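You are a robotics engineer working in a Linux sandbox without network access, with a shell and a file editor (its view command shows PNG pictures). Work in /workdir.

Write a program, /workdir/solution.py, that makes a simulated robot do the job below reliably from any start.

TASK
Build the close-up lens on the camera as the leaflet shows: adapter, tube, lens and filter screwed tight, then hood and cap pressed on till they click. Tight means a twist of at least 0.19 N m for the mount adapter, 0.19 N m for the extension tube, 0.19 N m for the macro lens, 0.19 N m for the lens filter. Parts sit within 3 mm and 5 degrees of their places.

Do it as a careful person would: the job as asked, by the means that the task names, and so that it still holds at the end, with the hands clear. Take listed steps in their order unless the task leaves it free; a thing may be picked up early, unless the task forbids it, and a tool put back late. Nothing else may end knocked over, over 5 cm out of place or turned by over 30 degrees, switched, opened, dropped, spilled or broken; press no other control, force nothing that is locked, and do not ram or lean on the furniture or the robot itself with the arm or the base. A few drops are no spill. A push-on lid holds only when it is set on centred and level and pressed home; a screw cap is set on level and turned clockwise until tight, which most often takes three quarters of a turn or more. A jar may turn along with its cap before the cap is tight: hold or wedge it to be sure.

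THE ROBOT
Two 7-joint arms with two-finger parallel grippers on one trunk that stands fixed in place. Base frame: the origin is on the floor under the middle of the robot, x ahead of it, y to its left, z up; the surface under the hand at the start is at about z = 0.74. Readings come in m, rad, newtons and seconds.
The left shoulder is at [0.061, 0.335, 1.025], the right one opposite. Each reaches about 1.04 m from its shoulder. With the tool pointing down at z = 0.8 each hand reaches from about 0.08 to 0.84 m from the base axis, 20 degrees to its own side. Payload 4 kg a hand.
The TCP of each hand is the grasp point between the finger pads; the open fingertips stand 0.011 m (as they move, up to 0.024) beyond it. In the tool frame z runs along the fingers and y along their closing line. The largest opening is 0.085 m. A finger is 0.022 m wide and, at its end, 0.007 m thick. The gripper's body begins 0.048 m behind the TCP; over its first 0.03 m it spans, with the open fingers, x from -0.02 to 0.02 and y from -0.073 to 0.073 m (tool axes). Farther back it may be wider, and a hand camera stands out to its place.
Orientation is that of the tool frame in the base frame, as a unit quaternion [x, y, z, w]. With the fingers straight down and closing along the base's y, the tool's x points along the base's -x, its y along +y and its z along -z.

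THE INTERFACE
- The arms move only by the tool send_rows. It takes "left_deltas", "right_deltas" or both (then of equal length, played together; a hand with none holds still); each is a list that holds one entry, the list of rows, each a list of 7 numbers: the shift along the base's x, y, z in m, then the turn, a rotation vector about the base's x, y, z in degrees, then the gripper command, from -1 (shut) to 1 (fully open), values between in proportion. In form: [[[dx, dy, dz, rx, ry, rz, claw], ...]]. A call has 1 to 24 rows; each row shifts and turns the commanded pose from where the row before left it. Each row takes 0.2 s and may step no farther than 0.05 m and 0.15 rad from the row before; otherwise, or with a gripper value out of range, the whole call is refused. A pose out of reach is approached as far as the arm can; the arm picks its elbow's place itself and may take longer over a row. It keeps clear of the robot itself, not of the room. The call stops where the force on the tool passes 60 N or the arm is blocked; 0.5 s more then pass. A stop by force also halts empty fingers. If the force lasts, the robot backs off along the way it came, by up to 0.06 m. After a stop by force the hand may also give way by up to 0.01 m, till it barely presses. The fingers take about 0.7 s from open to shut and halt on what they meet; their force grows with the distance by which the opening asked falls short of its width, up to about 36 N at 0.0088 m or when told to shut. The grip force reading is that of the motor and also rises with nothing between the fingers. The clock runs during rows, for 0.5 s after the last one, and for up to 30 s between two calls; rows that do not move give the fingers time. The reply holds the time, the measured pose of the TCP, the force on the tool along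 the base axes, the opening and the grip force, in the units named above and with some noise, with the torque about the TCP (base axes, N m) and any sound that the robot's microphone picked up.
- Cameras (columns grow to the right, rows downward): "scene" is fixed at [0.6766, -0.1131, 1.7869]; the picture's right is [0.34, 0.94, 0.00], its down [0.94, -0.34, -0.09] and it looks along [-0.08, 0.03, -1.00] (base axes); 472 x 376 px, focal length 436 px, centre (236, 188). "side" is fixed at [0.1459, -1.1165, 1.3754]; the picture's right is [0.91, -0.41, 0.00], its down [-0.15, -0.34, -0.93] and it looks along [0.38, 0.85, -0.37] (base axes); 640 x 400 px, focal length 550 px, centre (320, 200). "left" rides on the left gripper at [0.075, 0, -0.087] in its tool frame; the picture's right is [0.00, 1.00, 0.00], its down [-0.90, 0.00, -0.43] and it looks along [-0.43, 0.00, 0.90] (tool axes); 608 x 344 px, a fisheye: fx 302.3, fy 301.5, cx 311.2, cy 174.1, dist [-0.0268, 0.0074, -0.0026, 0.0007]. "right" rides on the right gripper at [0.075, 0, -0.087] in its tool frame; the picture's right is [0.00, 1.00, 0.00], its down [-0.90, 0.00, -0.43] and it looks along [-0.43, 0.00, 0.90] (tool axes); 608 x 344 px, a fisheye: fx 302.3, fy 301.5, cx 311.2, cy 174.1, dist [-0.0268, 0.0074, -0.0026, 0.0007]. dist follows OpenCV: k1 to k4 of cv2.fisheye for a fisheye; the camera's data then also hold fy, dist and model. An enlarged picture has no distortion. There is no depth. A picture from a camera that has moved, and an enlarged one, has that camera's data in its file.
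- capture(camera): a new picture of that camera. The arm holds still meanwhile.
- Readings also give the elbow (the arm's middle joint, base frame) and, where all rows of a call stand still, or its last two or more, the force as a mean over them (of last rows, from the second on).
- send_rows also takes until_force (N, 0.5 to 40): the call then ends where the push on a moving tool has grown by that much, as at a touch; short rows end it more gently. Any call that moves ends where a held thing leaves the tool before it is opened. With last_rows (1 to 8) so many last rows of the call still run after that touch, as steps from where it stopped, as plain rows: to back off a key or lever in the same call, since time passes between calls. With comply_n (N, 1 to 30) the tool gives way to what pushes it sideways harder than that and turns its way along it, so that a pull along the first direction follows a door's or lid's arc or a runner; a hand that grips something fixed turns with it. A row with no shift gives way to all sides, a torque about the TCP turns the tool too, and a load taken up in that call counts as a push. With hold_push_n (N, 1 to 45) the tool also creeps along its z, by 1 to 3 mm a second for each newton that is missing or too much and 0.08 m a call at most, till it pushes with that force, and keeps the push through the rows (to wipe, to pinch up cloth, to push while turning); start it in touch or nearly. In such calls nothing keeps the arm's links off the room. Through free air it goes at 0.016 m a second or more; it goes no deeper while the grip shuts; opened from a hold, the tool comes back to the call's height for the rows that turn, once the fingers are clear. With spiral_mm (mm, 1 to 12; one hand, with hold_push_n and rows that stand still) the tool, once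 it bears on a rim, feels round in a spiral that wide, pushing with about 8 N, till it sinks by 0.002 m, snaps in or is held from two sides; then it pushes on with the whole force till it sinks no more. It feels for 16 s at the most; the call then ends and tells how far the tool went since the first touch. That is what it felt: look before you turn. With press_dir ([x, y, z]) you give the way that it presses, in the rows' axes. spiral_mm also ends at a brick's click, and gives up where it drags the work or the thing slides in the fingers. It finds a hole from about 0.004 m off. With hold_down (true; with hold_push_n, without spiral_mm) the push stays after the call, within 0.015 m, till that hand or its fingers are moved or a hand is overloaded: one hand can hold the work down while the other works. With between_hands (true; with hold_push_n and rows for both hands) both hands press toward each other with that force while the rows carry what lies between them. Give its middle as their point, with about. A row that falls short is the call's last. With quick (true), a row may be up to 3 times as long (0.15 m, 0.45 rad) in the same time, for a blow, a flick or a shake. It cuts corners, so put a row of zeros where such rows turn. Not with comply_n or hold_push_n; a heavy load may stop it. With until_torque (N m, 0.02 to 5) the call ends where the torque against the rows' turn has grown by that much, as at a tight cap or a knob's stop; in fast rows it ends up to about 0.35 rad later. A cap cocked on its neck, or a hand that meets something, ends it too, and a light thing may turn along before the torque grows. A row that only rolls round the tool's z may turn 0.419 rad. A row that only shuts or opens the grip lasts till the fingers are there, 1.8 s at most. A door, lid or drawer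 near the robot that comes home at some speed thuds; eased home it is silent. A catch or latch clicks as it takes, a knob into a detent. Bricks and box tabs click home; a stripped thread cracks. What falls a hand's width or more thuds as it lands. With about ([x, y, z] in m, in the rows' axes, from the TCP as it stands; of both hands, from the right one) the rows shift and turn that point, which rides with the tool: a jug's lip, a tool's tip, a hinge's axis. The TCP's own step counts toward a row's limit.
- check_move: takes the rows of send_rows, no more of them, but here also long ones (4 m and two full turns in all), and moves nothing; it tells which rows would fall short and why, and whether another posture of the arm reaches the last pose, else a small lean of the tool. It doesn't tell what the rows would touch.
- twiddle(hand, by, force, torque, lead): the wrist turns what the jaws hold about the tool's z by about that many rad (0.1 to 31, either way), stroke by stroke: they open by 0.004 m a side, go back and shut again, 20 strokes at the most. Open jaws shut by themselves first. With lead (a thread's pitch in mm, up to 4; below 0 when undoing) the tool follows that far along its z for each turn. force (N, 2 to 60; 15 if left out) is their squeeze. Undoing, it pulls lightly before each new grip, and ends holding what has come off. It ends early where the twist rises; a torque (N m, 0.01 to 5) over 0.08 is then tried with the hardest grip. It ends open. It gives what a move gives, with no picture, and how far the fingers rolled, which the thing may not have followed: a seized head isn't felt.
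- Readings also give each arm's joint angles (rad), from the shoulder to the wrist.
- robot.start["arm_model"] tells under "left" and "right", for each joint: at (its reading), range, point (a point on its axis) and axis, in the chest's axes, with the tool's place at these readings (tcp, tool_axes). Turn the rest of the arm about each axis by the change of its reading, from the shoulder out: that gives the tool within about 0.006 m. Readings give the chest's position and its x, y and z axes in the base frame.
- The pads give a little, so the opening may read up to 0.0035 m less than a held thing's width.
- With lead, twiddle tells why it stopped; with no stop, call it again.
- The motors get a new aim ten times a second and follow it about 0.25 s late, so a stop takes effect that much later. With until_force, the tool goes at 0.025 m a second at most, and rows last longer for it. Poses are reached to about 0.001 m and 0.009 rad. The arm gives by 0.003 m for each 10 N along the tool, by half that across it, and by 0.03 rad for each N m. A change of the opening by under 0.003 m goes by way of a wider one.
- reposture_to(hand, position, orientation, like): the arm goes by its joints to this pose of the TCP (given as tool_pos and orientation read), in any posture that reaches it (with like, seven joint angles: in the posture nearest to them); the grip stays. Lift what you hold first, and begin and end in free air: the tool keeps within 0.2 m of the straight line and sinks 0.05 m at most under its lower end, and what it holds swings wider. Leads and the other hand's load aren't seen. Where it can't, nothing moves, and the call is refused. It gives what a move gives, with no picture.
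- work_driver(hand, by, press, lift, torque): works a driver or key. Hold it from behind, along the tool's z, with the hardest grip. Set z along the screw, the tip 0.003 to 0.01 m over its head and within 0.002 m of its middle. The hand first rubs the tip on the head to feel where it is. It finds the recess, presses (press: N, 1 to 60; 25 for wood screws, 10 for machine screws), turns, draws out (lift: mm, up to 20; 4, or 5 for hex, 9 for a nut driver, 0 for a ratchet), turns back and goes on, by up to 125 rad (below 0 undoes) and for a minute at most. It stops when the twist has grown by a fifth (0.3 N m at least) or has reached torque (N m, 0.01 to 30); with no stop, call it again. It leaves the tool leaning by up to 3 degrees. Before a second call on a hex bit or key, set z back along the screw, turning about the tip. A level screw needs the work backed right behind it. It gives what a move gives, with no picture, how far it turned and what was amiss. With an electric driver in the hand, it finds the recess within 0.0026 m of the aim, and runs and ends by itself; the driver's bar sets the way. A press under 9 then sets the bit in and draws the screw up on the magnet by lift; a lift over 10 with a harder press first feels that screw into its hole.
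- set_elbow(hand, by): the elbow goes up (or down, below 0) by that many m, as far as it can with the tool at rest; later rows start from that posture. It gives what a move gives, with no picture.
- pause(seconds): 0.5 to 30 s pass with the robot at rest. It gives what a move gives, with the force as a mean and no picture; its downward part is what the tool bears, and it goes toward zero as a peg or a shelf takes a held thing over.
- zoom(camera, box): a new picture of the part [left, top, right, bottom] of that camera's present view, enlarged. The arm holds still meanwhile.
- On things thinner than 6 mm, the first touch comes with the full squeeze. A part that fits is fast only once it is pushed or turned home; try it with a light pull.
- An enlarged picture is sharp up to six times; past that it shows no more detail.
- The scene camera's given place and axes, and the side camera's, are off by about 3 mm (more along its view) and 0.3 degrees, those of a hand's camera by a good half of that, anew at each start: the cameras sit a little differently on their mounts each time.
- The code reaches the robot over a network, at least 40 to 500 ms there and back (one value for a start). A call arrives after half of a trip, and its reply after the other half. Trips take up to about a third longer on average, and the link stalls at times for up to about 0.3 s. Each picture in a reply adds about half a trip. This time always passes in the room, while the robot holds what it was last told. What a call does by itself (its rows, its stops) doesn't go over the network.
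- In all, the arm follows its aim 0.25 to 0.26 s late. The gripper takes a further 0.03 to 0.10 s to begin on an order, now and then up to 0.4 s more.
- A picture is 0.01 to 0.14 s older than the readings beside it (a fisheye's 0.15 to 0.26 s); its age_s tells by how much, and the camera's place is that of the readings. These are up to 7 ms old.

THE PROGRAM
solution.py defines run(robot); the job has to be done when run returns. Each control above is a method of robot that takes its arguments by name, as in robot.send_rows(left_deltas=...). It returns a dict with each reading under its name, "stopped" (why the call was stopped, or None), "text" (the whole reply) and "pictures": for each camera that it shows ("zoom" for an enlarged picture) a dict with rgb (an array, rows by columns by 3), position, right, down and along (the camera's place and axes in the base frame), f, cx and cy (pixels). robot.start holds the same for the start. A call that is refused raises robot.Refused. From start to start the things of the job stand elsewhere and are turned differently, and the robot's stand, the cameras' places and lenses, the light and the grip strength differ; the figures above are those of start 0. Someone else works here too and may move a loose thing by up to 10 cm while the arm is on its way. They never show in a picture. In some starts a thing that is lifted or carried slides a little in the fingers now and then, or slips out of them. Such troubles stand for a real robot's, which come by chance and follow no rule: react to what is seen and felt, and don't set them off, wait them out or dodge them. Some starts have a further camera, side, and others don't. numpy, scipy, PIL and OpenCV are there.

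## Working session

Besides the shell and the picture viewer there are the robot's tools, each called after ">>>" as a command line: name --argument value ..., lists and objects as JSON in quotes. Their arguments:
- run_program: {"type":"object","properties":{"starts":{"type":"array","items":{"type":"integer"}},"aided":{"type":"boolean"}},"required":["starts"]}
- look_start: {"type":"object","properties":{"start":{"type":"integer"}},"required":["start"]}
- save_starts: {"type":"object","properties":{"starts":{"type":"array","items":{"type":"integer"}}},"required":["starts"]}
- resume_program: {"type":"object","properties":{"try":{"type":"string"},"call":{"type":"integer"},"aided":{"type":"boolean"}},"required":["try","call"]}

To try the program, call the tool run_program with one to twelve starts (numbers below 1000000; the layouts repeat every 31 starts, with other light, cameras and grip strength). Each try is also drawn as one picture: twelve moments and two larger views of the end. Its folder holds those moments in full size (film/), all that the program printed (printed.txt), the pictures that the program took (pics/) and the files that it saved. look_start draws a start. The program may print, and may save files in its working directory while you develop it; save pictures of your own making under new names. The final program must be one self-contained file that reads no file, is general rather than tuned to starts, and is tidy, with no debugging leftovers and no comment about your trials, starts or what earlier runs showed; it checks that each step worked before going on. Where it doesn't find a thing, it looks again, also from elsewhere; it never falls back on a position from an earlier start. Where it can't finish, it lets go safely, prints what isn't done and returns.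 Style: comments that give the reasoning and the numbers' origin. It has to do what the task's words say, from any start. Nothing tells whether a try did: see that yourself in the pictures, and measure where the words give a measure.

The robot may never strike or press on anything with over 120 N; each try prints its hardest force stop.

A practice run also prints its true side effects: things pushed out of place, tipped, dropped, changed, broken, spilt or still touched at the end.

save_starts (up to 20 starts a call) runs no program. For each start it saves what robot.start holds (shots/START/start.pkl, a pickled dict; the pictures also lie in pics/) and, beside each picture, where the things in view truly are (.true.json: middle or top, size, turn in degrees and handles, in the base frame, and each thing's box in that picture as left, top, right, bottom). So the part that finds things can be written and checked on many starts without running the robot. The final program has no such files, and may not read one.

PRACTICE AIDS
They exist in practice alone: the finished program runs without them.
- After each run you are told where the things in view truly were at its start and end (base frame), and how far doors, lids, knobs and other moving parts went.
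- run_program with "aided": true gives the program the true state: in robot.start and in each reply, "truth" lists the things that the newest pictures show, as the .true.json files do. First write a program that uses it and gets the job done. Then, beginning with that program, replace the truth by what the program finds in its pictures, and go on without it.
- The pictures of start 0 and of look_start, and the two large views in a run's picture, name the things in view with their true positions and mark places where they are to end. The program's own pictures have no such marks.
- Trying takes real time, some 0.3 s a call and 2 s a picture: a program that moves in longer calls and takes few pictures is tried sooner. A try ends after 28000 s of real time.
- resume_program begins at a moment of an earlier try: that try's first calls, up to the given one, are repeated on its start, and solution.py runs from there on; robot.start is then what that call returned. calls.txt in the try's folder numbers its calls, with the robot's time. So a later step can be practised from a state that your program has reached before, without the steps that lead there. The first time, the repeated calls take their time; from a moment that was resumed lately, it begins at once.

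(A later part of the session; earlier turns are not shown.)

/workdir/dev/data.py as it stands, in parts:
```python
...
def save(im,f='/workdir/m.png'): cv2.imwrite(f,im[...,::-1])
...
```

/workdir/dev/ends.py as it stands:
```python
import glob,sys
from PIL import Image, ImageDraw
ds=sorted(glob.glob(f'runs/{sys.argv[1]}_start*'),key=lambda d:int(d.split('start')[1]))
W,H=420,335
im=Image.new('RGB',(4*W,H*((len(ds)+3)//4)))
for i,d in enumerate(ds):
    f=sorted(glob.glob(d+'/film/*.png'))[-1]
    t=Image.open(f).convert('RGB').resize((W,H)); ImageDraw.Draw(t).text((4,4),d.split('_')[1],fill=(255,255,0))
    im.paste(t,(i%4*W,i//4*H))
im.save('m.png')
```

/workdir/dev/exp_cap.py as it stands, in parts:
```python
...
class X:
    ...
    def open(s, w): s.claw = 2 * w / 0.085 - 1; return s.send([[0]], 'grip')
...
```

```bash
cd /workdir && python3 dev/audit.py 020 | cut -c1-330 && python3 dev/ends.py 020
```

```text
runs/020_start155 adap 18.4 0.26,0.31 n2 | tube 18.4 0.22,0.28,0.28 n3 | lens 18.4 0.27,0.31 n2 | filt 18.4 0.05,0.30,0.34,0.33 n4
    heard: [('966.3', 'snap', ''), ('1051.4', 'snap', 'hold')]
    press: ['F [-2.1 -0.5 11.5]'] [' (644.1 -70.5 935.7 tilt 0.4 az 19', ' (644.3 -70.5 934.2 tilt 0.4 az -1'] [' JOB END 2 [a']
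    setbacks: []
runs/020_start160 adap 18.6 0.20,0.32,0.27,0.39 n5 | tube 18.6 0.09,0.32,0.30,0.37 n4 | lens 18.4 0.12,0.24,0.28,0.33 n4 | filt 18.4 0.11,0.21,0.37,0.37 n4
    heard: [('948.9', 'thud', ''), ('1233.3', 'snap', ''), ('1328.3', 'snap', 'hold')]
    press: ['F [-1.6 -0.4 11.9]'] [' (596.7 -20.1 934.9 tilt 0.1 az 11', ' (596.6 -20.5 933.5 tilt 0.2 az 11'] [' JOB END 2 [a']
    setbacks: [('363.8', "('the extension tube slipped out of the left hand')"), ('877.3', "('the lens filter slipped out of the left hand')"), ('948.9', "('the lens filter slipped out of the left hand')")]
runs/020_start161 adap 18.3 0.18,0.35,0.34,0.47 n5 | tube 18.7 0.13,0.37,0.31 n3 | lens 18.6 0.19,0.20,0.33,0.29 n4 | filt 18.6 0.11,0.34,0.30 n3
    heard: [('978.9', 'snap', ''), ('1072.0', 'snap', 'hold')]
    press: ['F [-2.4 -1.  11.5]'] [' (597.4 -68.4 935.2 tilt 0.1 az -1', ' (597.1 -68.5 933.8 tilt 0.0 az 11'] [' JOB END 2 [a']
    setbacks: []
runs/020_start162 adap 18.6 0.10,0.27,0.28,0.36 n4 | tube 18.6 0.22,0.33 n2 | lens 18.4 0.23,0.32,0.29,0.44 n5 | filt 18.8 0.12,0.35,0.36 n3
    heard: [('1048.0', 'snap', ''), ('1160.4', 'snap', 'hold')]
    press: ['F [-1.4  1.6 11.3]'] [' (646.0 29.2 935.0 tilt 0.2 az -26', ' (645.7 29.2 933.7 tilt 0.3 az 76)'] [' JOB END 2 [a']
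    setbacks: []
runs/020_start165 adap 18.4 0.11,0.27,0.36,0.37 n4 | tube 18.4 0.20,0.35 n2 | lens 18.4 0.14,0.30,0.31 n3 | filt 18.2 0.22,0.31,0.25,0.29 n5
    heard: [('1009.3', 'snap', ''), ('1116.3', 'snap', 'hold')]
    press: ['F [-1.   0.3 12.3]'] [' (645.4 -70.0 935.7 tilt 0.6 az 60', ' (645.3 -69.7 934.1 tilt 0.4 az 79'] [' JOB END 2 [a']
    setbacks: []
runs/020_start166 adap 18.6 0.12,0.19,0.36,0.36 n4 | tube 18.6 0.18,0.38 n2 | lens 18.4 0.16,0.29,0.32 n3 | filt 18.4 0.24,0.30,0.31,0.31 n5
    heard: [('745.8', 'thud', ''), ('1016.3', 'snap', ''), ('1080.2', 'snap', '')]
    press: [] [' (541.4 -142.6 758.8 tilt 0.3 az -', ' (595.6 -20.0 934.7 tilt 0.5 az -1'] [' JOB END 2 [a']
    setbacks: [('745.8', "('the lens filter slipped out of the right hand')")]
runs/020_start167 adap 18.7 0.08,0.24,0.28,0.44 n4 | tube 18.6 0.15,0.19,0.71 n3 | lens 18.6 0.17,0.26,0.36 n3 | filt 18.6 0.19,0.30,0.32,0.29 n5
    heard: [('1006.4', 'snap', ''), ('1110.5', 'snap', 'hold')]
    press: ['F [-0.6  0.  12. ]'] [' (595.7 79.7 935.4 tilt 0.2 az 76)', ' (595.5 79.5 934.8 tilt 0.2 az 131'] [' JOB END 2 [a']
    setbacks: [('959.1', "('the lens hood is no longer where it was')")]
runs/020_start169 adap 18.7 0.26,0.31 n2 | tube 18.7 0.20,0.26,0.31 n3 | lens 18.6 0.13,0.31,0.33 n3 | filt 18.6 0.23,0.28,0.28,0.35 n5
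    heard: [('983.5', 'snap', ''), ('1084.3', 'snap', 'hold')]
    press: ['F [-3.7  1.9 12.4]'] [' (595.3 79.7 935.4 tilt 0.3 az 116', ' (595.3 79.7 933.9 tilt 0.3 az 143'] [' JOB END 2 [a']
    setbacks: []
runs/020_start170 adap 18.7 0.06,0.29,0.33,0.31 n4 | tube 18.7 0.14,0.25,0.32,0.27 n4 | lens 18.6 0.10,0.27,0.32,0.36 n4 | filt 18.6 0.29,0.25,0.24,0.35 n5
    heard: [('1072.2', 'thud', ''), ('1346.2', 'snap', ''), ('1432.8', 'snap', 'hold')]
    press: ['F [-2.1  1.5 11.4]'] [' (646.4 78.6 934.1 tilt 0.3 az 156', ' (646.3 78.9 933.2 tilt 0.4 az -12'] [' JOB END 2 [a']
    setbacks: [('365.2', "('the extension tube slipped out of the right hand')"), ('760.7', "('the macro lens slipped out of the left hand')"), ('829.3', "('the macro lens is no longer where it was')"), ('1072.2', "('the lens filter slipped out of the left hand')")]
runs/020_start181 adap 18.7 0.16,0.32,0.35,0.39 n5 | tube 18.7 0.12,0.28,0.30,0.28 n4 | lens 18.7 0.16,0.15,0.32,0.34 n4 | filt 18.6 0.15,0.26,0.37 n3
    heard: [('1092.3', 'snap', ''), ('1197.2', 'snap', 'hold')]
    press: ['F [-1.9  0.6 11.2]'] [' (645.5 131.6 935.8 tilt 0.8 az -2', ' (645.6 131.0 934.2 tilt 0.5 az -4'] [' JOB END 2 [a']
    setbacks: []
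runs/020_start185 adap 18.0 0.06,0.31,0.32,0.48 n4 | tube 18.0 0.19,0.24,0.42 n3 | lens 18.6 0.08,0.24,0.33,0.33 n4 | filt 18.6 0.13,0.24,0.33,0.31 n4
    heard: [('1046.0', 'snap', ''), ('1125.8', 'snap', '')]
    press: [] [' (457.9 -0.5 752.9 tilt 14.8 az 17', ' (595.9 80.9 934.8 tilt 0.2 az 55)'] [' JOB END 2 [a']
    setbacks: []
```

View /workdir/m.png

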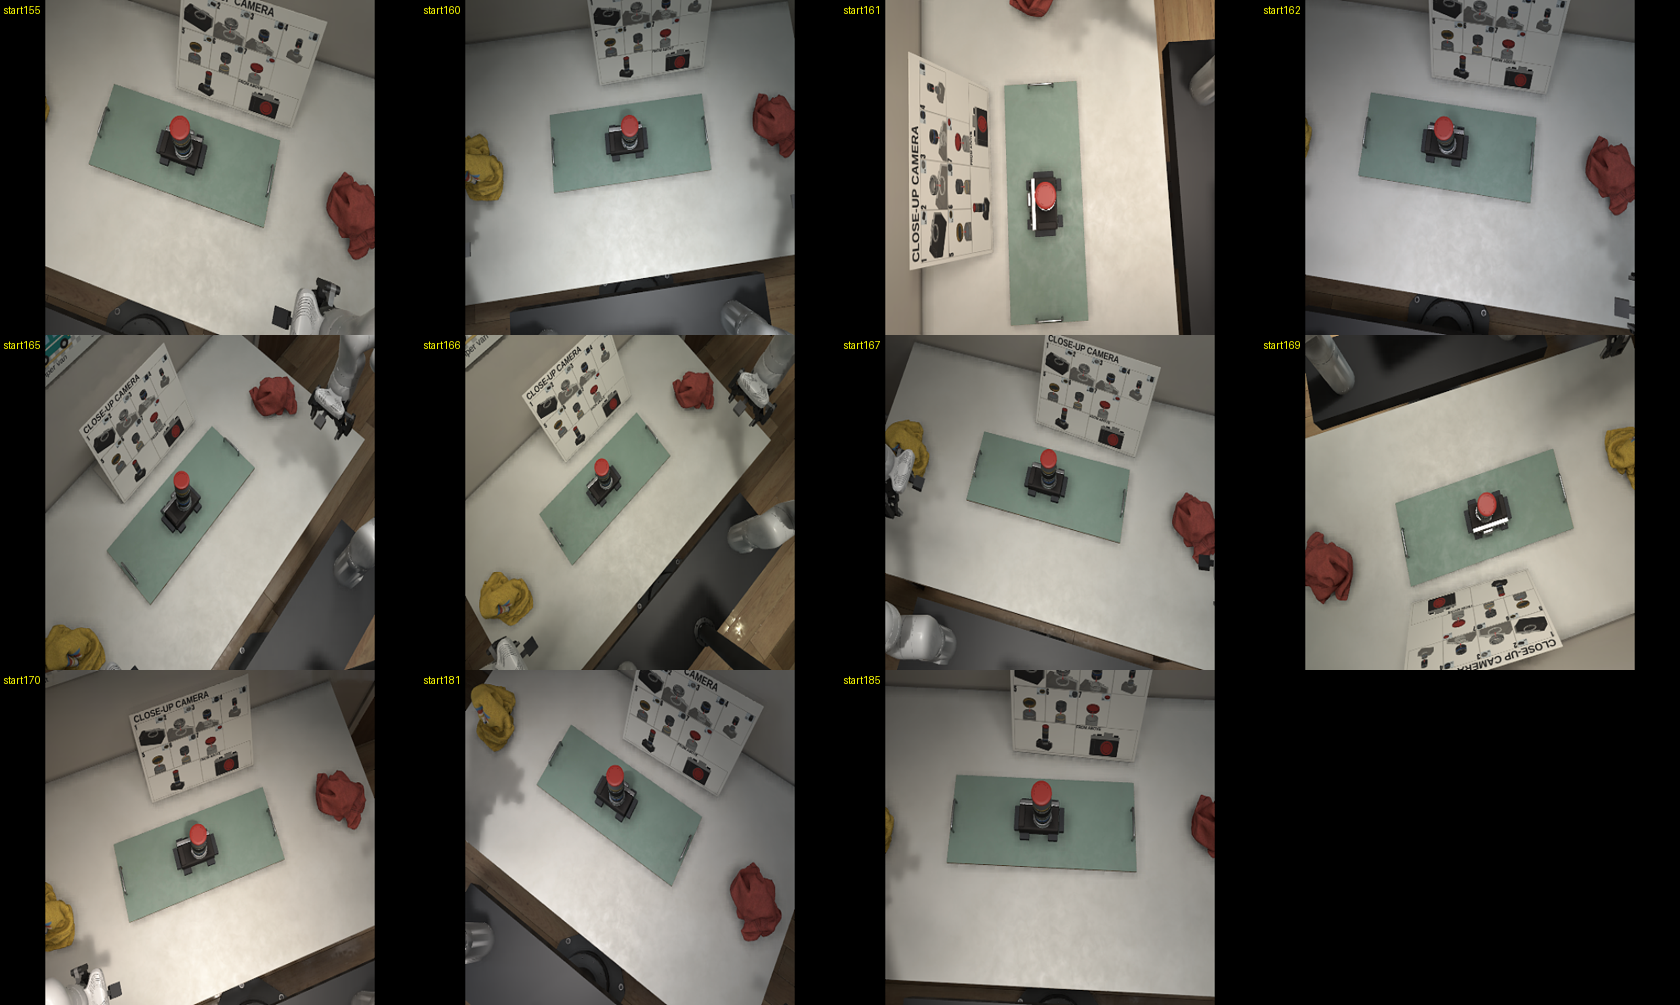

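```bash
cd /workdir && ls runs | tr '\n' ' ' && echo && ls runs/019_start128 runs/019_start128/pics | head -70 && cat runs/019_start128/printed.txt && grep -v go_to runs/019_start128/log.txt | grep -v " \. [lr] " | cut -c1-220 | tail -30; grep -v go_to runs/019_start132/log.txt | grep -v " \. [lr] " | cut -c1-220 | tail -22; cat dev/exp_011.py | tail -80
```

```text
003_start9 004_start0 005_start0 006_start0 007_start0 008_start0 009_start0 009_start31 009_start62 010_start0 010_start12 010_start13 010_start19 010_start2 010_start22 010_start26 010_start3 010_start30 010_start31 010_start62 010_start9 011_start0 011_start1 011_start10 011_start14 011_start17 011_start23 011_start28 011_start31 011_start5 011_start62 011_start7 011_start93 012_start11 012_start14 012_start15 012_start16 012_start21 012_start24 012_start25 012_start29 012_start31 012_start4 012_start6 012_start8 013_start0 013_start17 013_start3 013_start30 014_start0 014_start13 014_start17 014_start19 014_start22 014_start26 014_start3 014_start30 014_start4 014_start62 014_start7 014_start9 015_start0 015_start1 015_start13 015_start17 015_start2 015_start22 015_start26 015_start3 015_start4 015_start62 015_start9 016_start17 017_start10 017_start11 017_start12 017_start14 017_start15 017_start19 017_start2 017_start30 017_start5 017_start6 017_start7 018_start125 018_start126 018_start140 018_start142 018_start144 018_start145 018_start147 018_start148 018_start149 018_start151 018_start152 019_start124 019_start127 019_start128 019_start132 019_start133 019_start137 019_start141 019_start143 019_start146 019_start150 019_start153 020_start155 020_start160 020_start161 020_start162 020_start165 020_start166 020_start167 020_start169 020_start170 020_start181 020_start185 
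runs/019_start128:
calls.txt
data.pkl
film
film.png
log.txt
pics
printed.txt
solution.py

runs/019_start128/pics:
000_left.json
000_left.png
000_right.json
000_right.png
000_scene.json
000_scene.png
000_side.json
000_side.png
006_scene.json
006_scene.png
009_zoom.json
009_zoom.png
013_zoom.json
013_zoom.png
017_zoom.json
017_zoom.png
021_zoom.json
021_zoom.png
029_zoom.json
029_zoom.png
033_zoom.json
033_zoom.png
037_zoom.json
037_zoom.png
040_zoom.json
040_zoom.png
048_zoom.json
048_zoom.png
049_zoom.json
049_zoom.png
053_zoom.json
053_zoom.png
054_zoom.json
054_zoom.png
057_zoom.json
057_zoom.png
059_zoom.json
059_zoom.png
065_zoom.json
065_zoom.png
066_zoom.json
066_zoom.png
069_zoom.json
069_zoom.png
070_zoom.json
070_zoom.png
074_zoom.json
074_zoom.png
075_zoom.json
075_zoom.png
079_zoom.json
079_zoom.png
083_zoom.json
083_zoom.png
Stopped: the mount adapter is threaded on a post of the board's handle and cannot come off. Not done: mount adapter, extension tube, macro lens, lens filter, lens hood, hood cap
 128.7  = locate -> (691.3 -162.5 759.6 tilt 0.2 az -66)  35s
 128.7  > pick_up  adapter (691.3 -162.5 759.6 tilt 0.2 az -66)
 128.7  ! pick_up Hopeless("the mount adapter is threaded on a post of the board's handle and cannot come off")
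Traceback (most recent call last):
  File "solution.py", line 1683, in _b
    try: _build(self)
         ~~~~~~^^^^^^
  File "solution.py", line 1582, in build
    self.keep_trying(lambda: self.step(part), lambda: part in self.site.built, 16)
    ~~~~~~~~~~~~~~~~^^^^^^^^^^^^^^^^^^^^^^^^^^^^^^^^^^^^^^^^^^^^^^^^^^^^^^^^^^^^^^
  File "solution.py", line 1573, in keep_trying
    self.attempt(action)
    ~~~~~~~~~~~~^^^^^^^^
  File "solution.py", line 1565, in attempt
    step()
    ~~~~^^
  File "solution.py", line 1582, in <lambda>
    self.keep_trying(lambda: self.step(part), lambda: part in self.site.built, 16)
                             ~~~~~~~~~^^^^^^
  File "solution.py", line 1547, in step
    self.pick_up(part, pose)
    ~~~~~~~~~~~~^^^^^^^^^^^^
  File "solution.py", line 1633, in g
    try: r = f(*a, **k)
             ~^^^^^^^^^
  File "solution.py", line 1281, in pick_up
    raise Hopeless(f"the {part.name} is threaded on a post of the board's handle and cannot come off")
<run_path>.Hopeless: the mount adapter is threaded on a post of the board's handle and cannot come off
 128.7  JOB END 0 []
 128.7  > finish 
    self.keep_trying(lambda: self.step(part), lambda: part in self.site.built, 16)
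    ~~~~~~~~~~~~~~~~^^^^^^^^^^^^^^^^^^^^^^^^^^^^^^^^^^^^^^^^^^^^^^^^^^^^^^^^^^^^^^
  File "solution.py", line 1573, in keep_trying
    self.attempt(action)
    ~~~~~~~~~~~~^^^^^^^^
  File "solution.py", line 1565, in attempt
    step()
    ~~~~^^
  File "solution.py", line 1582, in <lambda>
    self.keep_trying(lambda: self.step(part), lambda: part in self.site.built, 16)
                             ~~~~~~~~~^^^^^^
  File "solution.py", line 1547, in step
    self.pick_up(part, pose)
    ~~~~~~~~~~~~^^^^^^^^^^^^
  File "solution.py", line 1633, in g
    try: r = f(*a, **k)
             ~^^^^^^^^^
  File "solution.py", line 1281, in pick_up
    raise Hopeless(f"the {part.name} is threaded on a post of the board's handle and cannot come off")
<run_path>.Hopeless: the mount adapter is threaded on a post of the board's handle and cannot come off
 132.0  JOB END 0 []
 132.0  > finish 
def curve3(robot,T,L,R):
    n=seat(robot,T,L,R); z=R.p[2]; m=R.p[:2].copy()
    R.rows([[0,0,-0.001,0,0,0,-1]]); R.say('push')
    for s in range(4):
        r=R.rows([[0,0,-0.001*20/360,0,0,-20,-1]]*17,until_torque=0.2); R.say('turn'); print('    ',extra(r)[1:],tr(r,n))
        if r['stopped']: break
        z-=0.001*340/360
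        R.rows([[0,0,0,0,0,0,0.66]]); R.say('open'); d=(np.array([*m,z])-R.p)/15; R.rows([[*d,0,0,340/15,0.66]]*15); R.rows([[0,0,0,0,0,0,-1]]); R.say('back')
    step(R,n,-1,20,0.6)
def press(robot,R,n,base,tip):
    t=see(robot,R,base); m=t['centre'][:2]; top=t['foot_top_z'][1]
    R.go([*m,0.87],DOWN); R.go([*m,top+0.02+tip+0.003],DOWN,step=0.015); R.say('over'); robot.capture(camera='right')
    r=R.rows([[0,0,-0.002,0,0,0,-1]]*8,until_force=3); R.say('touch'); print('   ',extra(r)[1:],tr(r,n),tr(r,base))
    for f in (5,8,11,14,17,20,23,26):
        r=R.rows([[0,0,0,0,0,0,-1]]*4,hold_push_n=f); R.say('press%d'%f); print('    ',extra(r)[1:],tr(r,n),[k for k in r if not k.startswith(('left','right'))])
    R.rows([[0,0,0.001,0,0,0,-1]]*10); r=R.go(R.p+[0,0,0.02]); R.say('pulled'); print(extra(r),tr(r,n),tr(r,base))
    R.rows([[0,0,-0.003,0,0,0,-1]]*12,until_force=3)
    R.rows([[0,0,0,0,0,0,0.9]]); R.claw=1; R.go(R.p+[0,0,0.06])
def clicks(robot,T,L,R):
    L.go([0.35,0.4,1.05])
    for n,base,tip in(('lens hood','lens filter',0.012),('hood cap','lens hood',0.0065)):
        c=np.array(T[n]['centre']); R.go([0.7,-0.18,0.95],lean_to(R,c,12,-180 if 0 else None))
        p0=pick(robot,R,n,c,0.008,lean_to(R,c,12)); R.go([0.72,-0.2,0.87]); put(R,[0.58,-0.24],p0); R.go([0.55,-0.2,0.92],DOWN); c=np.array(see(robot,R,n)['centre'])
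        for k in range(3):
            pick(robot,R,n,c,tip,DOWN); R.go([0.52,0.0,0.92]); R.say('carried')
            if R.g('grip_width')>0.04: break
            c=np.array(see(robot,R,n)['centre'])
        press(robot,R,n,base,tip)
def shape(robot,T,L,R):
    Rl=Rot.from_euler('x',-64.5,degrees=True)*down(-90)
    cam=np.array([0.45,-0.12+0.25,0.945]); pl=cam-Rl.apply([0.075,0,-0.087])
    for rows in ([[0.4,0.2,-0.2,0,0,0,1]],[[0,0,0,0,0,90,1]],[[0.1,0.1,-0.1,0,0,0,1],[0,0,0,0,0,-180,1],[0,0,0,0,-70,0,1]]):
        r=robot.check_move(right_deltas=[rows]); print(r)
    L.go([0.45,0.3,1.05],down(30))
    L.last=robot.reposture_to(hand='left',position=list(pl+[0,0.25,0.05]),orientation=list(Rl.as_quat())); L.sync()
    n='lens filter'; p0=pick(robot,R,n,np.array(T[n]['centre']),0.007,DOWN)
    R.go([0.45,-0.12,0.965],down(-90)); L.go(pl,Rl,still=2); r=robot.capture(camera='left'); zoom_on(robot,'left',r['pictures']['left'],np.array([0.45,-0.12,0.945]),52)
    L.go(pl+[0,0.25,0.05]); R.go([0.55,-0.12,0.9],DOWN); put(R,[0.56,-0.2],p0)
    L.go(pl+[0,0.25,0.08],Rl,still=2)
    for yaw,claw in((-90,1),(0,1),(-90,0.25)):
        R.go([0.45,-0.12,0.90],down(yaw),claw=claw,still=3); R.say('shape'); print(list(R.R.as_quat())); robot.zoom(camera='left',box=[160,20,460,320])
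        robot.capture(camera='right')
def collect(robot,T,L,R):
    D=[]
    def keep(r,tag,A=None):
        for k,p in r['pictures'].items(): D.append(dict(tag=tag,pic=p,truth=r['truth'],hand=A and A.name,p=A and A.p,q=A and A.R.as_quat()))
        return p
    both(robot,L,R,[0.35,0.45,1.08],down(30),[0.35,-0.45,1.08],down(-30))
    keep(robot.capture(camera='scene'),'scene')
    for x in (0.48,0.62):
        both(robot,L,R,[x,0.19,1.08],DOWN,[x,-0.19,1.08],DOWN)
        for A in(L,R):
            keep(robot.capture(camera=A.name),'wide',A); keep(robot.zoom(camera=A.name,box=[121,0,501,344]),'survey',A)
    for A,O,sg in((L,R,1),(R,L,-1)):
        both(robot,L,R,[0.5,0.19,1.0] if sg>0 else [0.35,0.45,1.08],DOWN if sg>0 else down(30),[0.5,-0.19,1.0] if sg<0 else [0.35,-0.45,1.08],DOWN if sg<0 else down(-30))
        for n in NAMES+['studio camera']:
            if n not in T: continue
            c=np.array(T[n]['centre'])
            if n=='studio camera': c=c+[-0.012,-0.011,0.0]
            if (c[1]>0)!=(sg>0): continue
            top=np.array([c[0],c[1],T[n]['foot_top_z'][1]])
            for yaw,back in((0,0.075),(sg*70,0.055))+(((sg*160,0.06),) if n=='studio camera' else()):
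                for lean in range(0,30,2):
                    Q=lean_to(A,c,lean,yaw); z=Q.apply([0,0,1]); p=top-back*z
                    if np.linalg.norm(p-0.3095*z-SH[A.name])<0.715: break
                if yaw==0: A.go([p[0],p[1],0.92] if A.p[2]>0.9 else [A.p[0],A.p[1],0.92],Q if A.p[2]>0.9 else None)
                A.go(p,Q,still=1) if yaw else (A.go([p[0],p[1],0.92],Q),A.go(p,Q,still=1))
                keep(robot.zoom(camera=A.name,box=[201,64,421,284]),'close:'+n,A)
        A.go([A.p[0]-0.05,A.p[1],0.95],down(sg*60))
    import io
    for d in D: d['pic']=dict(d['pic']); d['pic']['rgb']=cv2.imencode('.png',d['pic']['rgb'])[1]
    pickle.dump(dict(T=T,D=D),open('data.pkl','wb'))
def run(robot):
    import sys
    sys.stdout=open('log.txt','w',buffering=1)
    T=truth(robot.start)
    L=Arm(robot,'left'); R=Arm(robot,'right')
    mode={0.4514:curve,0.5395:curve3}.get(L.p[0],collect)
    if mode is collect and T['mount adapter']['centre'][:2]==[0.541,-0.14]: mode=curve2 if abs(L.p[0]-0.454)<0.004 else clicks
    mode(robot,T,L,R)
```

```bash
cd /workdir && python3 - <<'E'
import glob
from PIL import Image
fs=[]
for s in (128,132):
    fs+=sorted(glob.glob(f'runs/019_start{s}/pics/*_zoom.png'))[-2:]
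print(fs)
im=Image.new('RGB',(1400,1400))
for i,f in enumerate(fs):
    im.paste(Image.open(f).convert('RGB').resize((700,700)),(i%2*700,i//2*700))
im.save('m.png')
E
grep -n "def " dev/exp_012.py; cat runs/012_start4/log.txt | cut -c1-250 | head -70
```

```text
['runs/019_start128/pics/079_zoom.png', 'runs/019_start128/pics/083_zoom.png', 'runs/019_start132/pics/079_zoom.png', 'runs/019_start132/pics/083_zoom.png']
5:def down(yaw): return Rot.from_euler('z',yaw,degrees=True)*DOWN
6:def project(c,P):
15:    def __init__(s,robot,name):
18:    def sync(s):
20:    def g(s,k): return np.array(s.last[s.name+'_'+k])
21:    def rows(s,rows,**kw):
25:    def go(s,p=None,R=None,claw=None,step=0.04,rstep=0.14,still=0,**kw):
34:    def say(s,tag=''):
36:def truth(r):
40:def zoom_on(robot,cam,ref,P,half):
46:def extra(r): return [l for l in r['text'].split('\n') if not l.startswith(('left_','right_','chest','time'))]
47:def tr(r,n):
53:def keep(r,tag,A=None):
58:def snap(robot,A,tag,box=[191,64,431,304]): return keep(robot.zoom(camera=A.name,box=box),tag,A)
59:def see(robot,A,n):
63:def RX(d): return Rot.from_euler('x',d,degrees=True)
64:def RY(d): return Rot.from_euler('y',d,degrees=True)
65:def lean_to(A,c,deg,yaw=None):
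68:def pick(robot,A,n,s,R,d=0.0,lift=True):
82:def both(robot,L,R,pl,Rl,pr,Rr):
87:def park(robot,L,R): both(robot,L,R,[0.35,0.45,1.08],down(30),[0.35,-0.45,1.08],down(-30))
88:def survey(robot,T,L,R):
95:def calib(robot,T,L,R):
105:def handle(robot,T,L,R):
113:def clicks(robot,T,L,R):
129:def flip(robot,T,L,R,n,spot):
149:def flips(names):
150:    def f(robot,T,L,R):
157:def lays(names):
158:    def f(robot,T,L,R):
172:def calsur(robot,T,L,R): survey(robot,T,L,R); calib(robot,T,L,R)
173:def run(robot):
shut mount adapter t 14.0 p [ 0.6919 -0.1618  0.7798] tilt 0.0 yaw 0.0 F [ 0.  -0.1  0.2] M [0.01 0.   0.02] w 0.0561 gf 40.7 j7 2.578 stop None
pull [0, 0, 0.03] t 15.7 p [ 0.6927 -0.1617  0.7831] tilt 0.11 yaw 0.0 F [-0.1  0.7 -0.1] M [-0.02 -0.01 -0.03] w 0.0561 gf 40.6 j7 2.58 stop stopped in row 4 (right hand): the force on the tool changed by as much as was asked; the commanded pose now
    {'name': 'mount adapter', 'centre': [0.693, -0.162, 0.763], 'size': [0.056, 0.056, 0.019], 'yaw': 43.0, 'tilt': 3, 'foot_top_z': [0.752, 0.775]} {'name': 'lens parts board', 'centre': [0.65, 0.13, 0.761], 'size': [0.6, 0.24, 0.042], 'yaw': -90.0,
pull [0.04, 0, 0.002] t 20.1 p [ 0.7062 -0.1619  0.7798] tilt 0.26 yaw 0.1 F [ 0.5 -0.9  0.9] M [ 0.01 -0.02 -0.04] w 0.0561 gf 40.5 j7 2.616 stop stopped in row 10 (right hand): the force on the tool changed by as much as was asked; the commanded po
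    {'name': 'mount adapter', 'centre': [0.706, -0.162, 0.761], 'size': [0.056, 0.056, 0.019], 'yaw': 43.0, 'tilt': 0, 'foot_top_z': [0.751, 0.77]} {'name': 'lens parts board', 'centre': [0.65, 0.13, 0.761], 'size': [0.6, 0.24, 0.042], 'yaw': -90.0, 
pull [0, -0.04, 0.002] t 24.9 p [ 0.6914 -0.1748  0.7808] tilt 0.16 yaw 0.2 F [-0.7  1.7 -0.3] M [ 0.02 -0.06  0.04] w 0.0561 gf 40.3 j7 2.592 stop stopped in row 10 (right hand): the force on the tool changed by as much as was asked; the commanded p
    {'name': 'mount adapter', 'centre': [0.692, -0.175, 0.762], 'size': [0.056, 0.056, 0.019], 'yaw': 43.0, 'tilt': 1, 'foot_top_z': [0.752, 0.771]} {'name': 'lens parts board', 'centre': [0.65, 0.13, 0.761], 'size': [0.6, 0.24, 0.042], 'yaw': -90.0,
pull [0, 0.04, 0.002] t 30.9 p [ 0.6925 -0.1412  0.7805] tilt 0.47 yaw -0.1 F [-0.1 -0.8 -0.3] M [-0.05  0.04 -0.03] w 0.0561 gf 40.7 j7 2.559 stop stopped in row 16 (right hand): the force on the tool changed by as much as was asked; the commanded p
    {'name': 'mount adapter', 'centre': [0.693, -0.141, 0.761], 'size': [0.056, 0.056, 0.019], 'yaw': 43.0, 'tilt': 0, 'foot_top_z': [0.752, 0.771]} {'name': 'lens parts board', 'centre': [0.65, 0.13, 0.761], 'size': [0.6, 0.24, 0.042], 'yaw': -90.0,
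calib t 39.1 p [0.6483 0.1308 0.9007] tilt 0.0 yaw 0.0 F [ 0.1  0.2 -0.3] M [ 0.01 -0.01  0.  ] w 0.085 gf 0.1 j7 2.438 stop None
calib t 41.5 p [0.6318 0.136  0.8392] tilt 19.74 yaw -0.7 F [ 0.5 -0.6  0. ] M [ 0.   -0.01  0.  ] w 0.085 gf 0.3 j7 1.955 stop None
calib t 45.8 p [0.6474 0.1315 0.8411] tilt 0.16 yaw 89.7 F [ 0.6  0.6 -1.3] M [-0.04  0.03 -0.02] w 0.085 gf 0.1 j7 0.894 stop None
calib t 49.8 p [0.6467 0.1316 0.8413] tilt 0.16 yaw -179.9 F [0.2 0.9 0.9] M [ 0.04 -0.01  0.  ] w 0.085 gf 0.1 j7 -0.525 stop None
calib t 52.2 p [0.6138 0.1419 0.895 ] tilt 20.19 yaw 179.0 F [-0.1 -0.2 -0.6] M [-0.03 -0.04  0.03] w 0.085 gf 0.0 j7 -0.7 stop None
calib t 56.4 p [0.6473 0.1318 0.9004] tilt 0.26 yaw 90.0 F [-0.7  0.5  0.5] M [-0.01  0.02 -0.03] w 0.085 gf 0.0 j7 0.892 stop None
calib t 66.3 p [0.6349 0.1227 0.9001] tilt 7.68 yaw -0.1 F [ 0.4  0.2 -0.1] M [ 0.01  0.02 -0.01] w 0.0728 gf 0.1 j7 2.309 stop None
calib t 68.7 p [0.6351 0.1213 0.8387] tilt 20.09 yaw 1.8 F [-0.2  0.5  0.4] M [ 0.01 -0.01  0.03] w 0.0728 gf 0.1 j7 1.986 stop None
calib t 72.9 p [0.6427 0.1272 0.8406] tilt 7.88 yaw -89.8 F [ 0.8 -0.2  0.1] M [-0.05 -0.01  0.01] w 0.0728 gf 0.1 j7 0.742 stop None
calib t 77.0 p [0.6417 0.1272 0.8411] tilt 8.22 yaw -179.5 F [ 0.3 -0.5 -0.1] M [-0.01  0.02  0.01] w 0.0728 gf 0.0 j7 -0.782 stop None
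calib t 79.3 p [0.6187 0.1084 0.8947] tilt 20.0 yaw -178.6 F [-0.3 -0.3 -1.2] M [-0.01  0.   -0.01] w 0.0728 gf 0.1 j7 -0.925 stop None
calib t 83.4 p [0.6353 0.1218 0.8985] tilt 8.09 yaw -89.3 F [-1.   0.1 -0.3] M [-0.04  0.01 -0.02] w 0.0728 gf 0.1 j7 0.742 stop None
```

View /workdir/m.png

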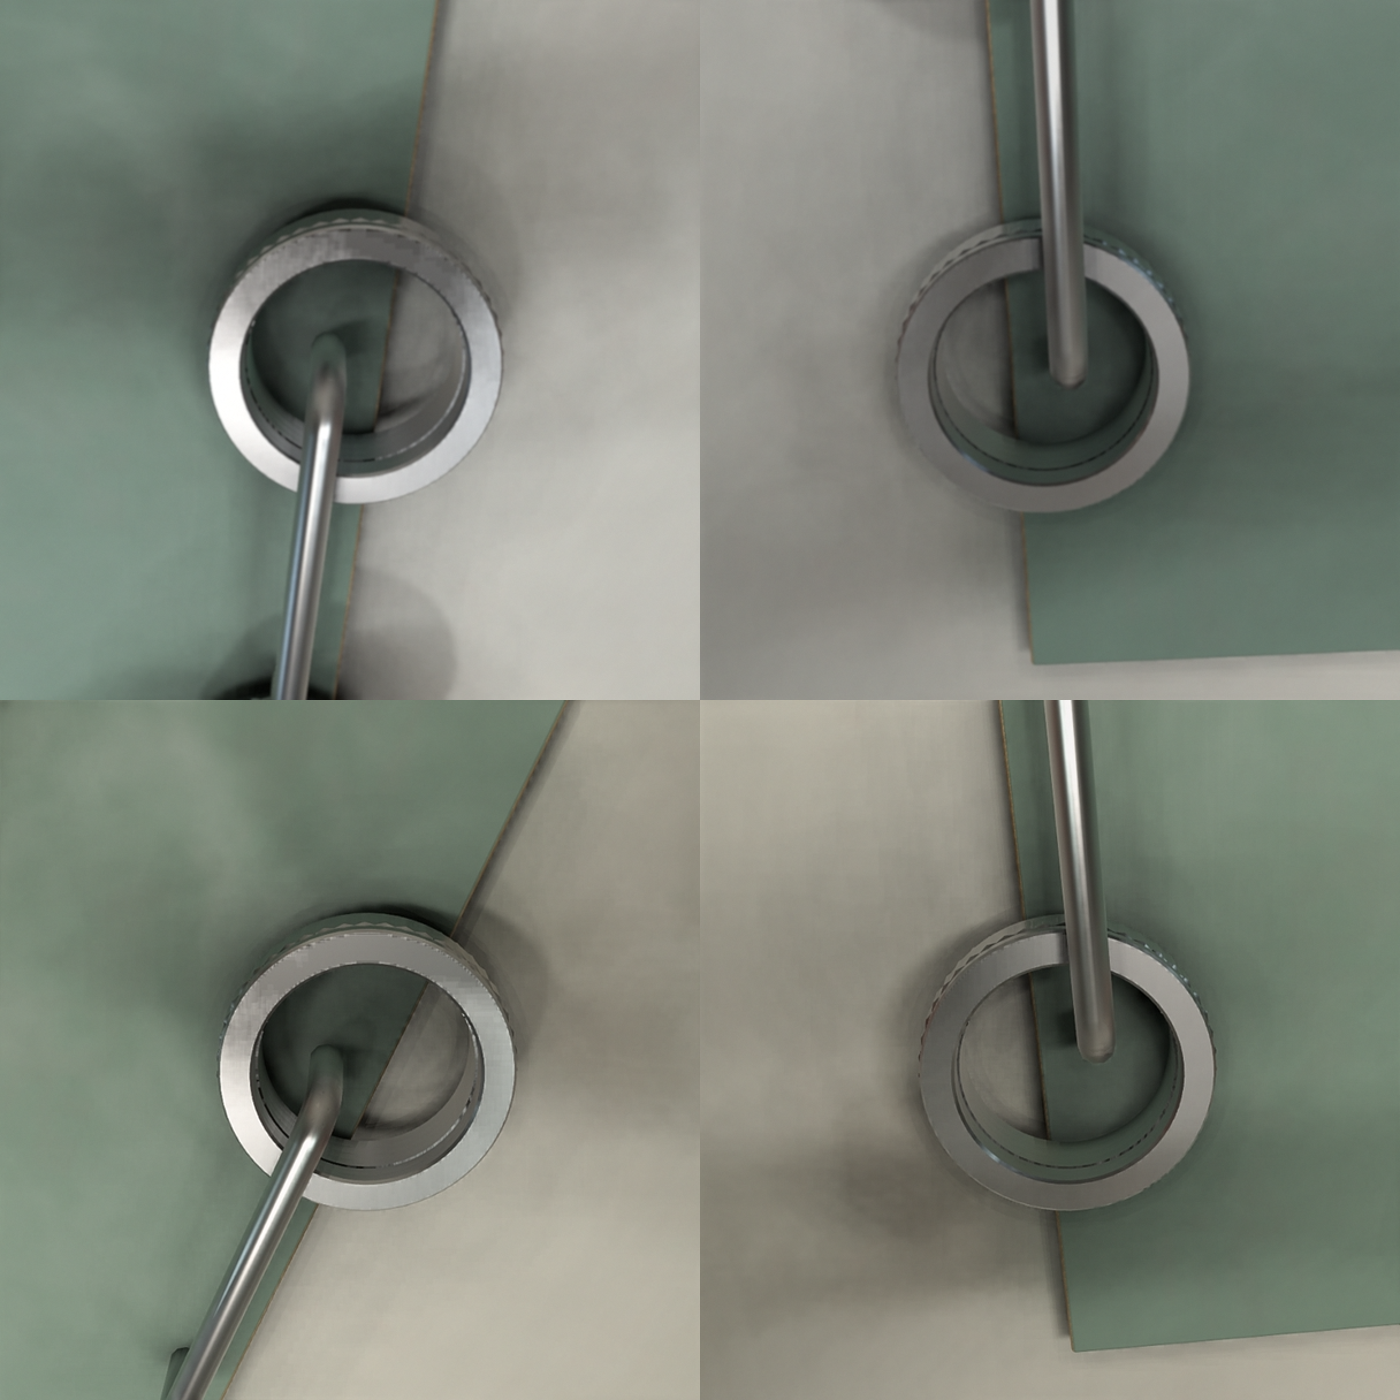

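```bash
cd /workdir && for n in find_stack_anew make_room hand_over reseat "> recover" reposture_to "> survey" "nowhere to put" "no way found" "no room" "jammed" "without taking" "took only" "not clicked" "not all the way" "not squarely" "met something" "not under the"; do echo "$n: $(grep -c -- "$n" runs/01[789]_*/log.txt runs/020_*/log.txt | grep -v ':0' | sed 's/runs.//; s/.log.txt//' | tr '\n' ' ' | cut -c1-600)"; done; grep -h "deliveries" runs/01[789]_*/log.txt runs/020_*/log.txt | grep -o "> ([0-9.]* [a-z]* [a-z]*" | awk '{print $3}' | sort | uniq -c
```

```text
find_stack_anew: 
make_room: 
hand_over: 017_start2:13 020_start170:1 
reseat: 
> recover: 017_start10:3 017_start14:1 017_start19:13 017_start2:4 017_start30:2 017_start5:3 017_start6:2 018_start126:2 018_start142:1 018_start147:1 018_start149:2 018_start151:2 019_start133:1 019_start137:1 019_start141:2 019_start146:2 020_start160:3 020_start166:1 020_start167:1 020_start170:4 
reposture_to: 
> survey: 017_start10:2 017_start11:1 017_start12:1 017_start14:2 017_start15:1 017_start19:1 017_start2:1 017_start30:1 017_start5:1 017_start6:1 017_start7:1 018_start125:1 018_start126:3 018_start140:1 018_start142:1 018_start144:1 018_start145:2 018_start147:1 018_start148:1 018_start149:3 018_start151:3 018_start152:1 019_start124:1 019_start127:1 019_start128:1 019_start132:1 019_start133:1 019_start137:3 019_start141:3 019_start143:2 019_start146:3 019_start150:8 019_start153:1 020_start155:1 020_start160:4 020_start161:1 020_start162:1 020_start165:1 020_start166:2 020_start167:1 020_start169:1 
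nowhere to put: 
no way found: 
no room: 
jammed: 
without taking: 
took only: 
not clicked: 
not all the way: 017_start10:2 017_start19:13 017_start30:1 017_start5:2 017_start6:2 
not squarely: 017_start2:6 
met something: 019_start146:2 
not under the: 
      6 other
    257 stack
      8 table
```

```bash
cd /workdir && cat dev/wrap_flip.py | tail -32; cat dev/ed.py
```

```text
def run(robot):
    try: _run(robot)
    except BaseException as e:
        _tb.print_exc(file=_LOG); print('CRASH', repr(e))
    finally:
        _pickle.dump(dict(D=_S['pics']), open('data.pkl', 'wb'))

# harness: in starts 1 and 2, lay each part down inverted and let the program turn it upright again
_build = Job.build
def _holder(job): return next((h for h in job.hands if h.part), None)
def _flip_build(job):
    n = int(_os.getcwd().split('start')[-1])
    if n not in (1, 2): return _build(job)
    job.prepare()
    for part in (PARTS if n == 1 else PARTS[::-1]):
        try:
            job.site.due = part
            job.pick_up(part, job.locate(part)); hand = _holder(job); job.measure_grip(hand)
            if angle(hand.grip.axis, -UP) > 25:
                job.site.due = None; job.deliver(hand); job.site.due = part
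                job.pick_up(part, job.locate(part)); hand = _holder(job); job.measure_grip(hand)
            hand.grip = Pose(hand.grip.middle, -hand.grip.axis)
            job.measure_grip = lambda h: True
            job.hand_over(hand); job.site.due = None; job.deliver(_holder(job)); del job.measure_grip
            _say('FLIPPED', part); job.site.due = part
            for _ in range(5):
                job.attempt(lambda: job.step(part)); hand = _holder(job)
                if hand and angle(hand.grip.axis, -UP) < 70: break
            job.site.due = None; job.deliver(hand); _say('RESTORED', part, job.locate(part))
        except Setback as e:
            print('harness', part, e); job.__dict__.pop('measure_grip', None); job.attempt(job.recover); job.finish()
Job.build = _flip_build
def edit(p,pairs):
    p='/workdir/src/'+p; s=open(p).read()
    for a,b in pairs:
        assert s.count(a)==1,(a,s.count(a)); s=s.replace(a,b)
    open(p,'w').write(s)
```

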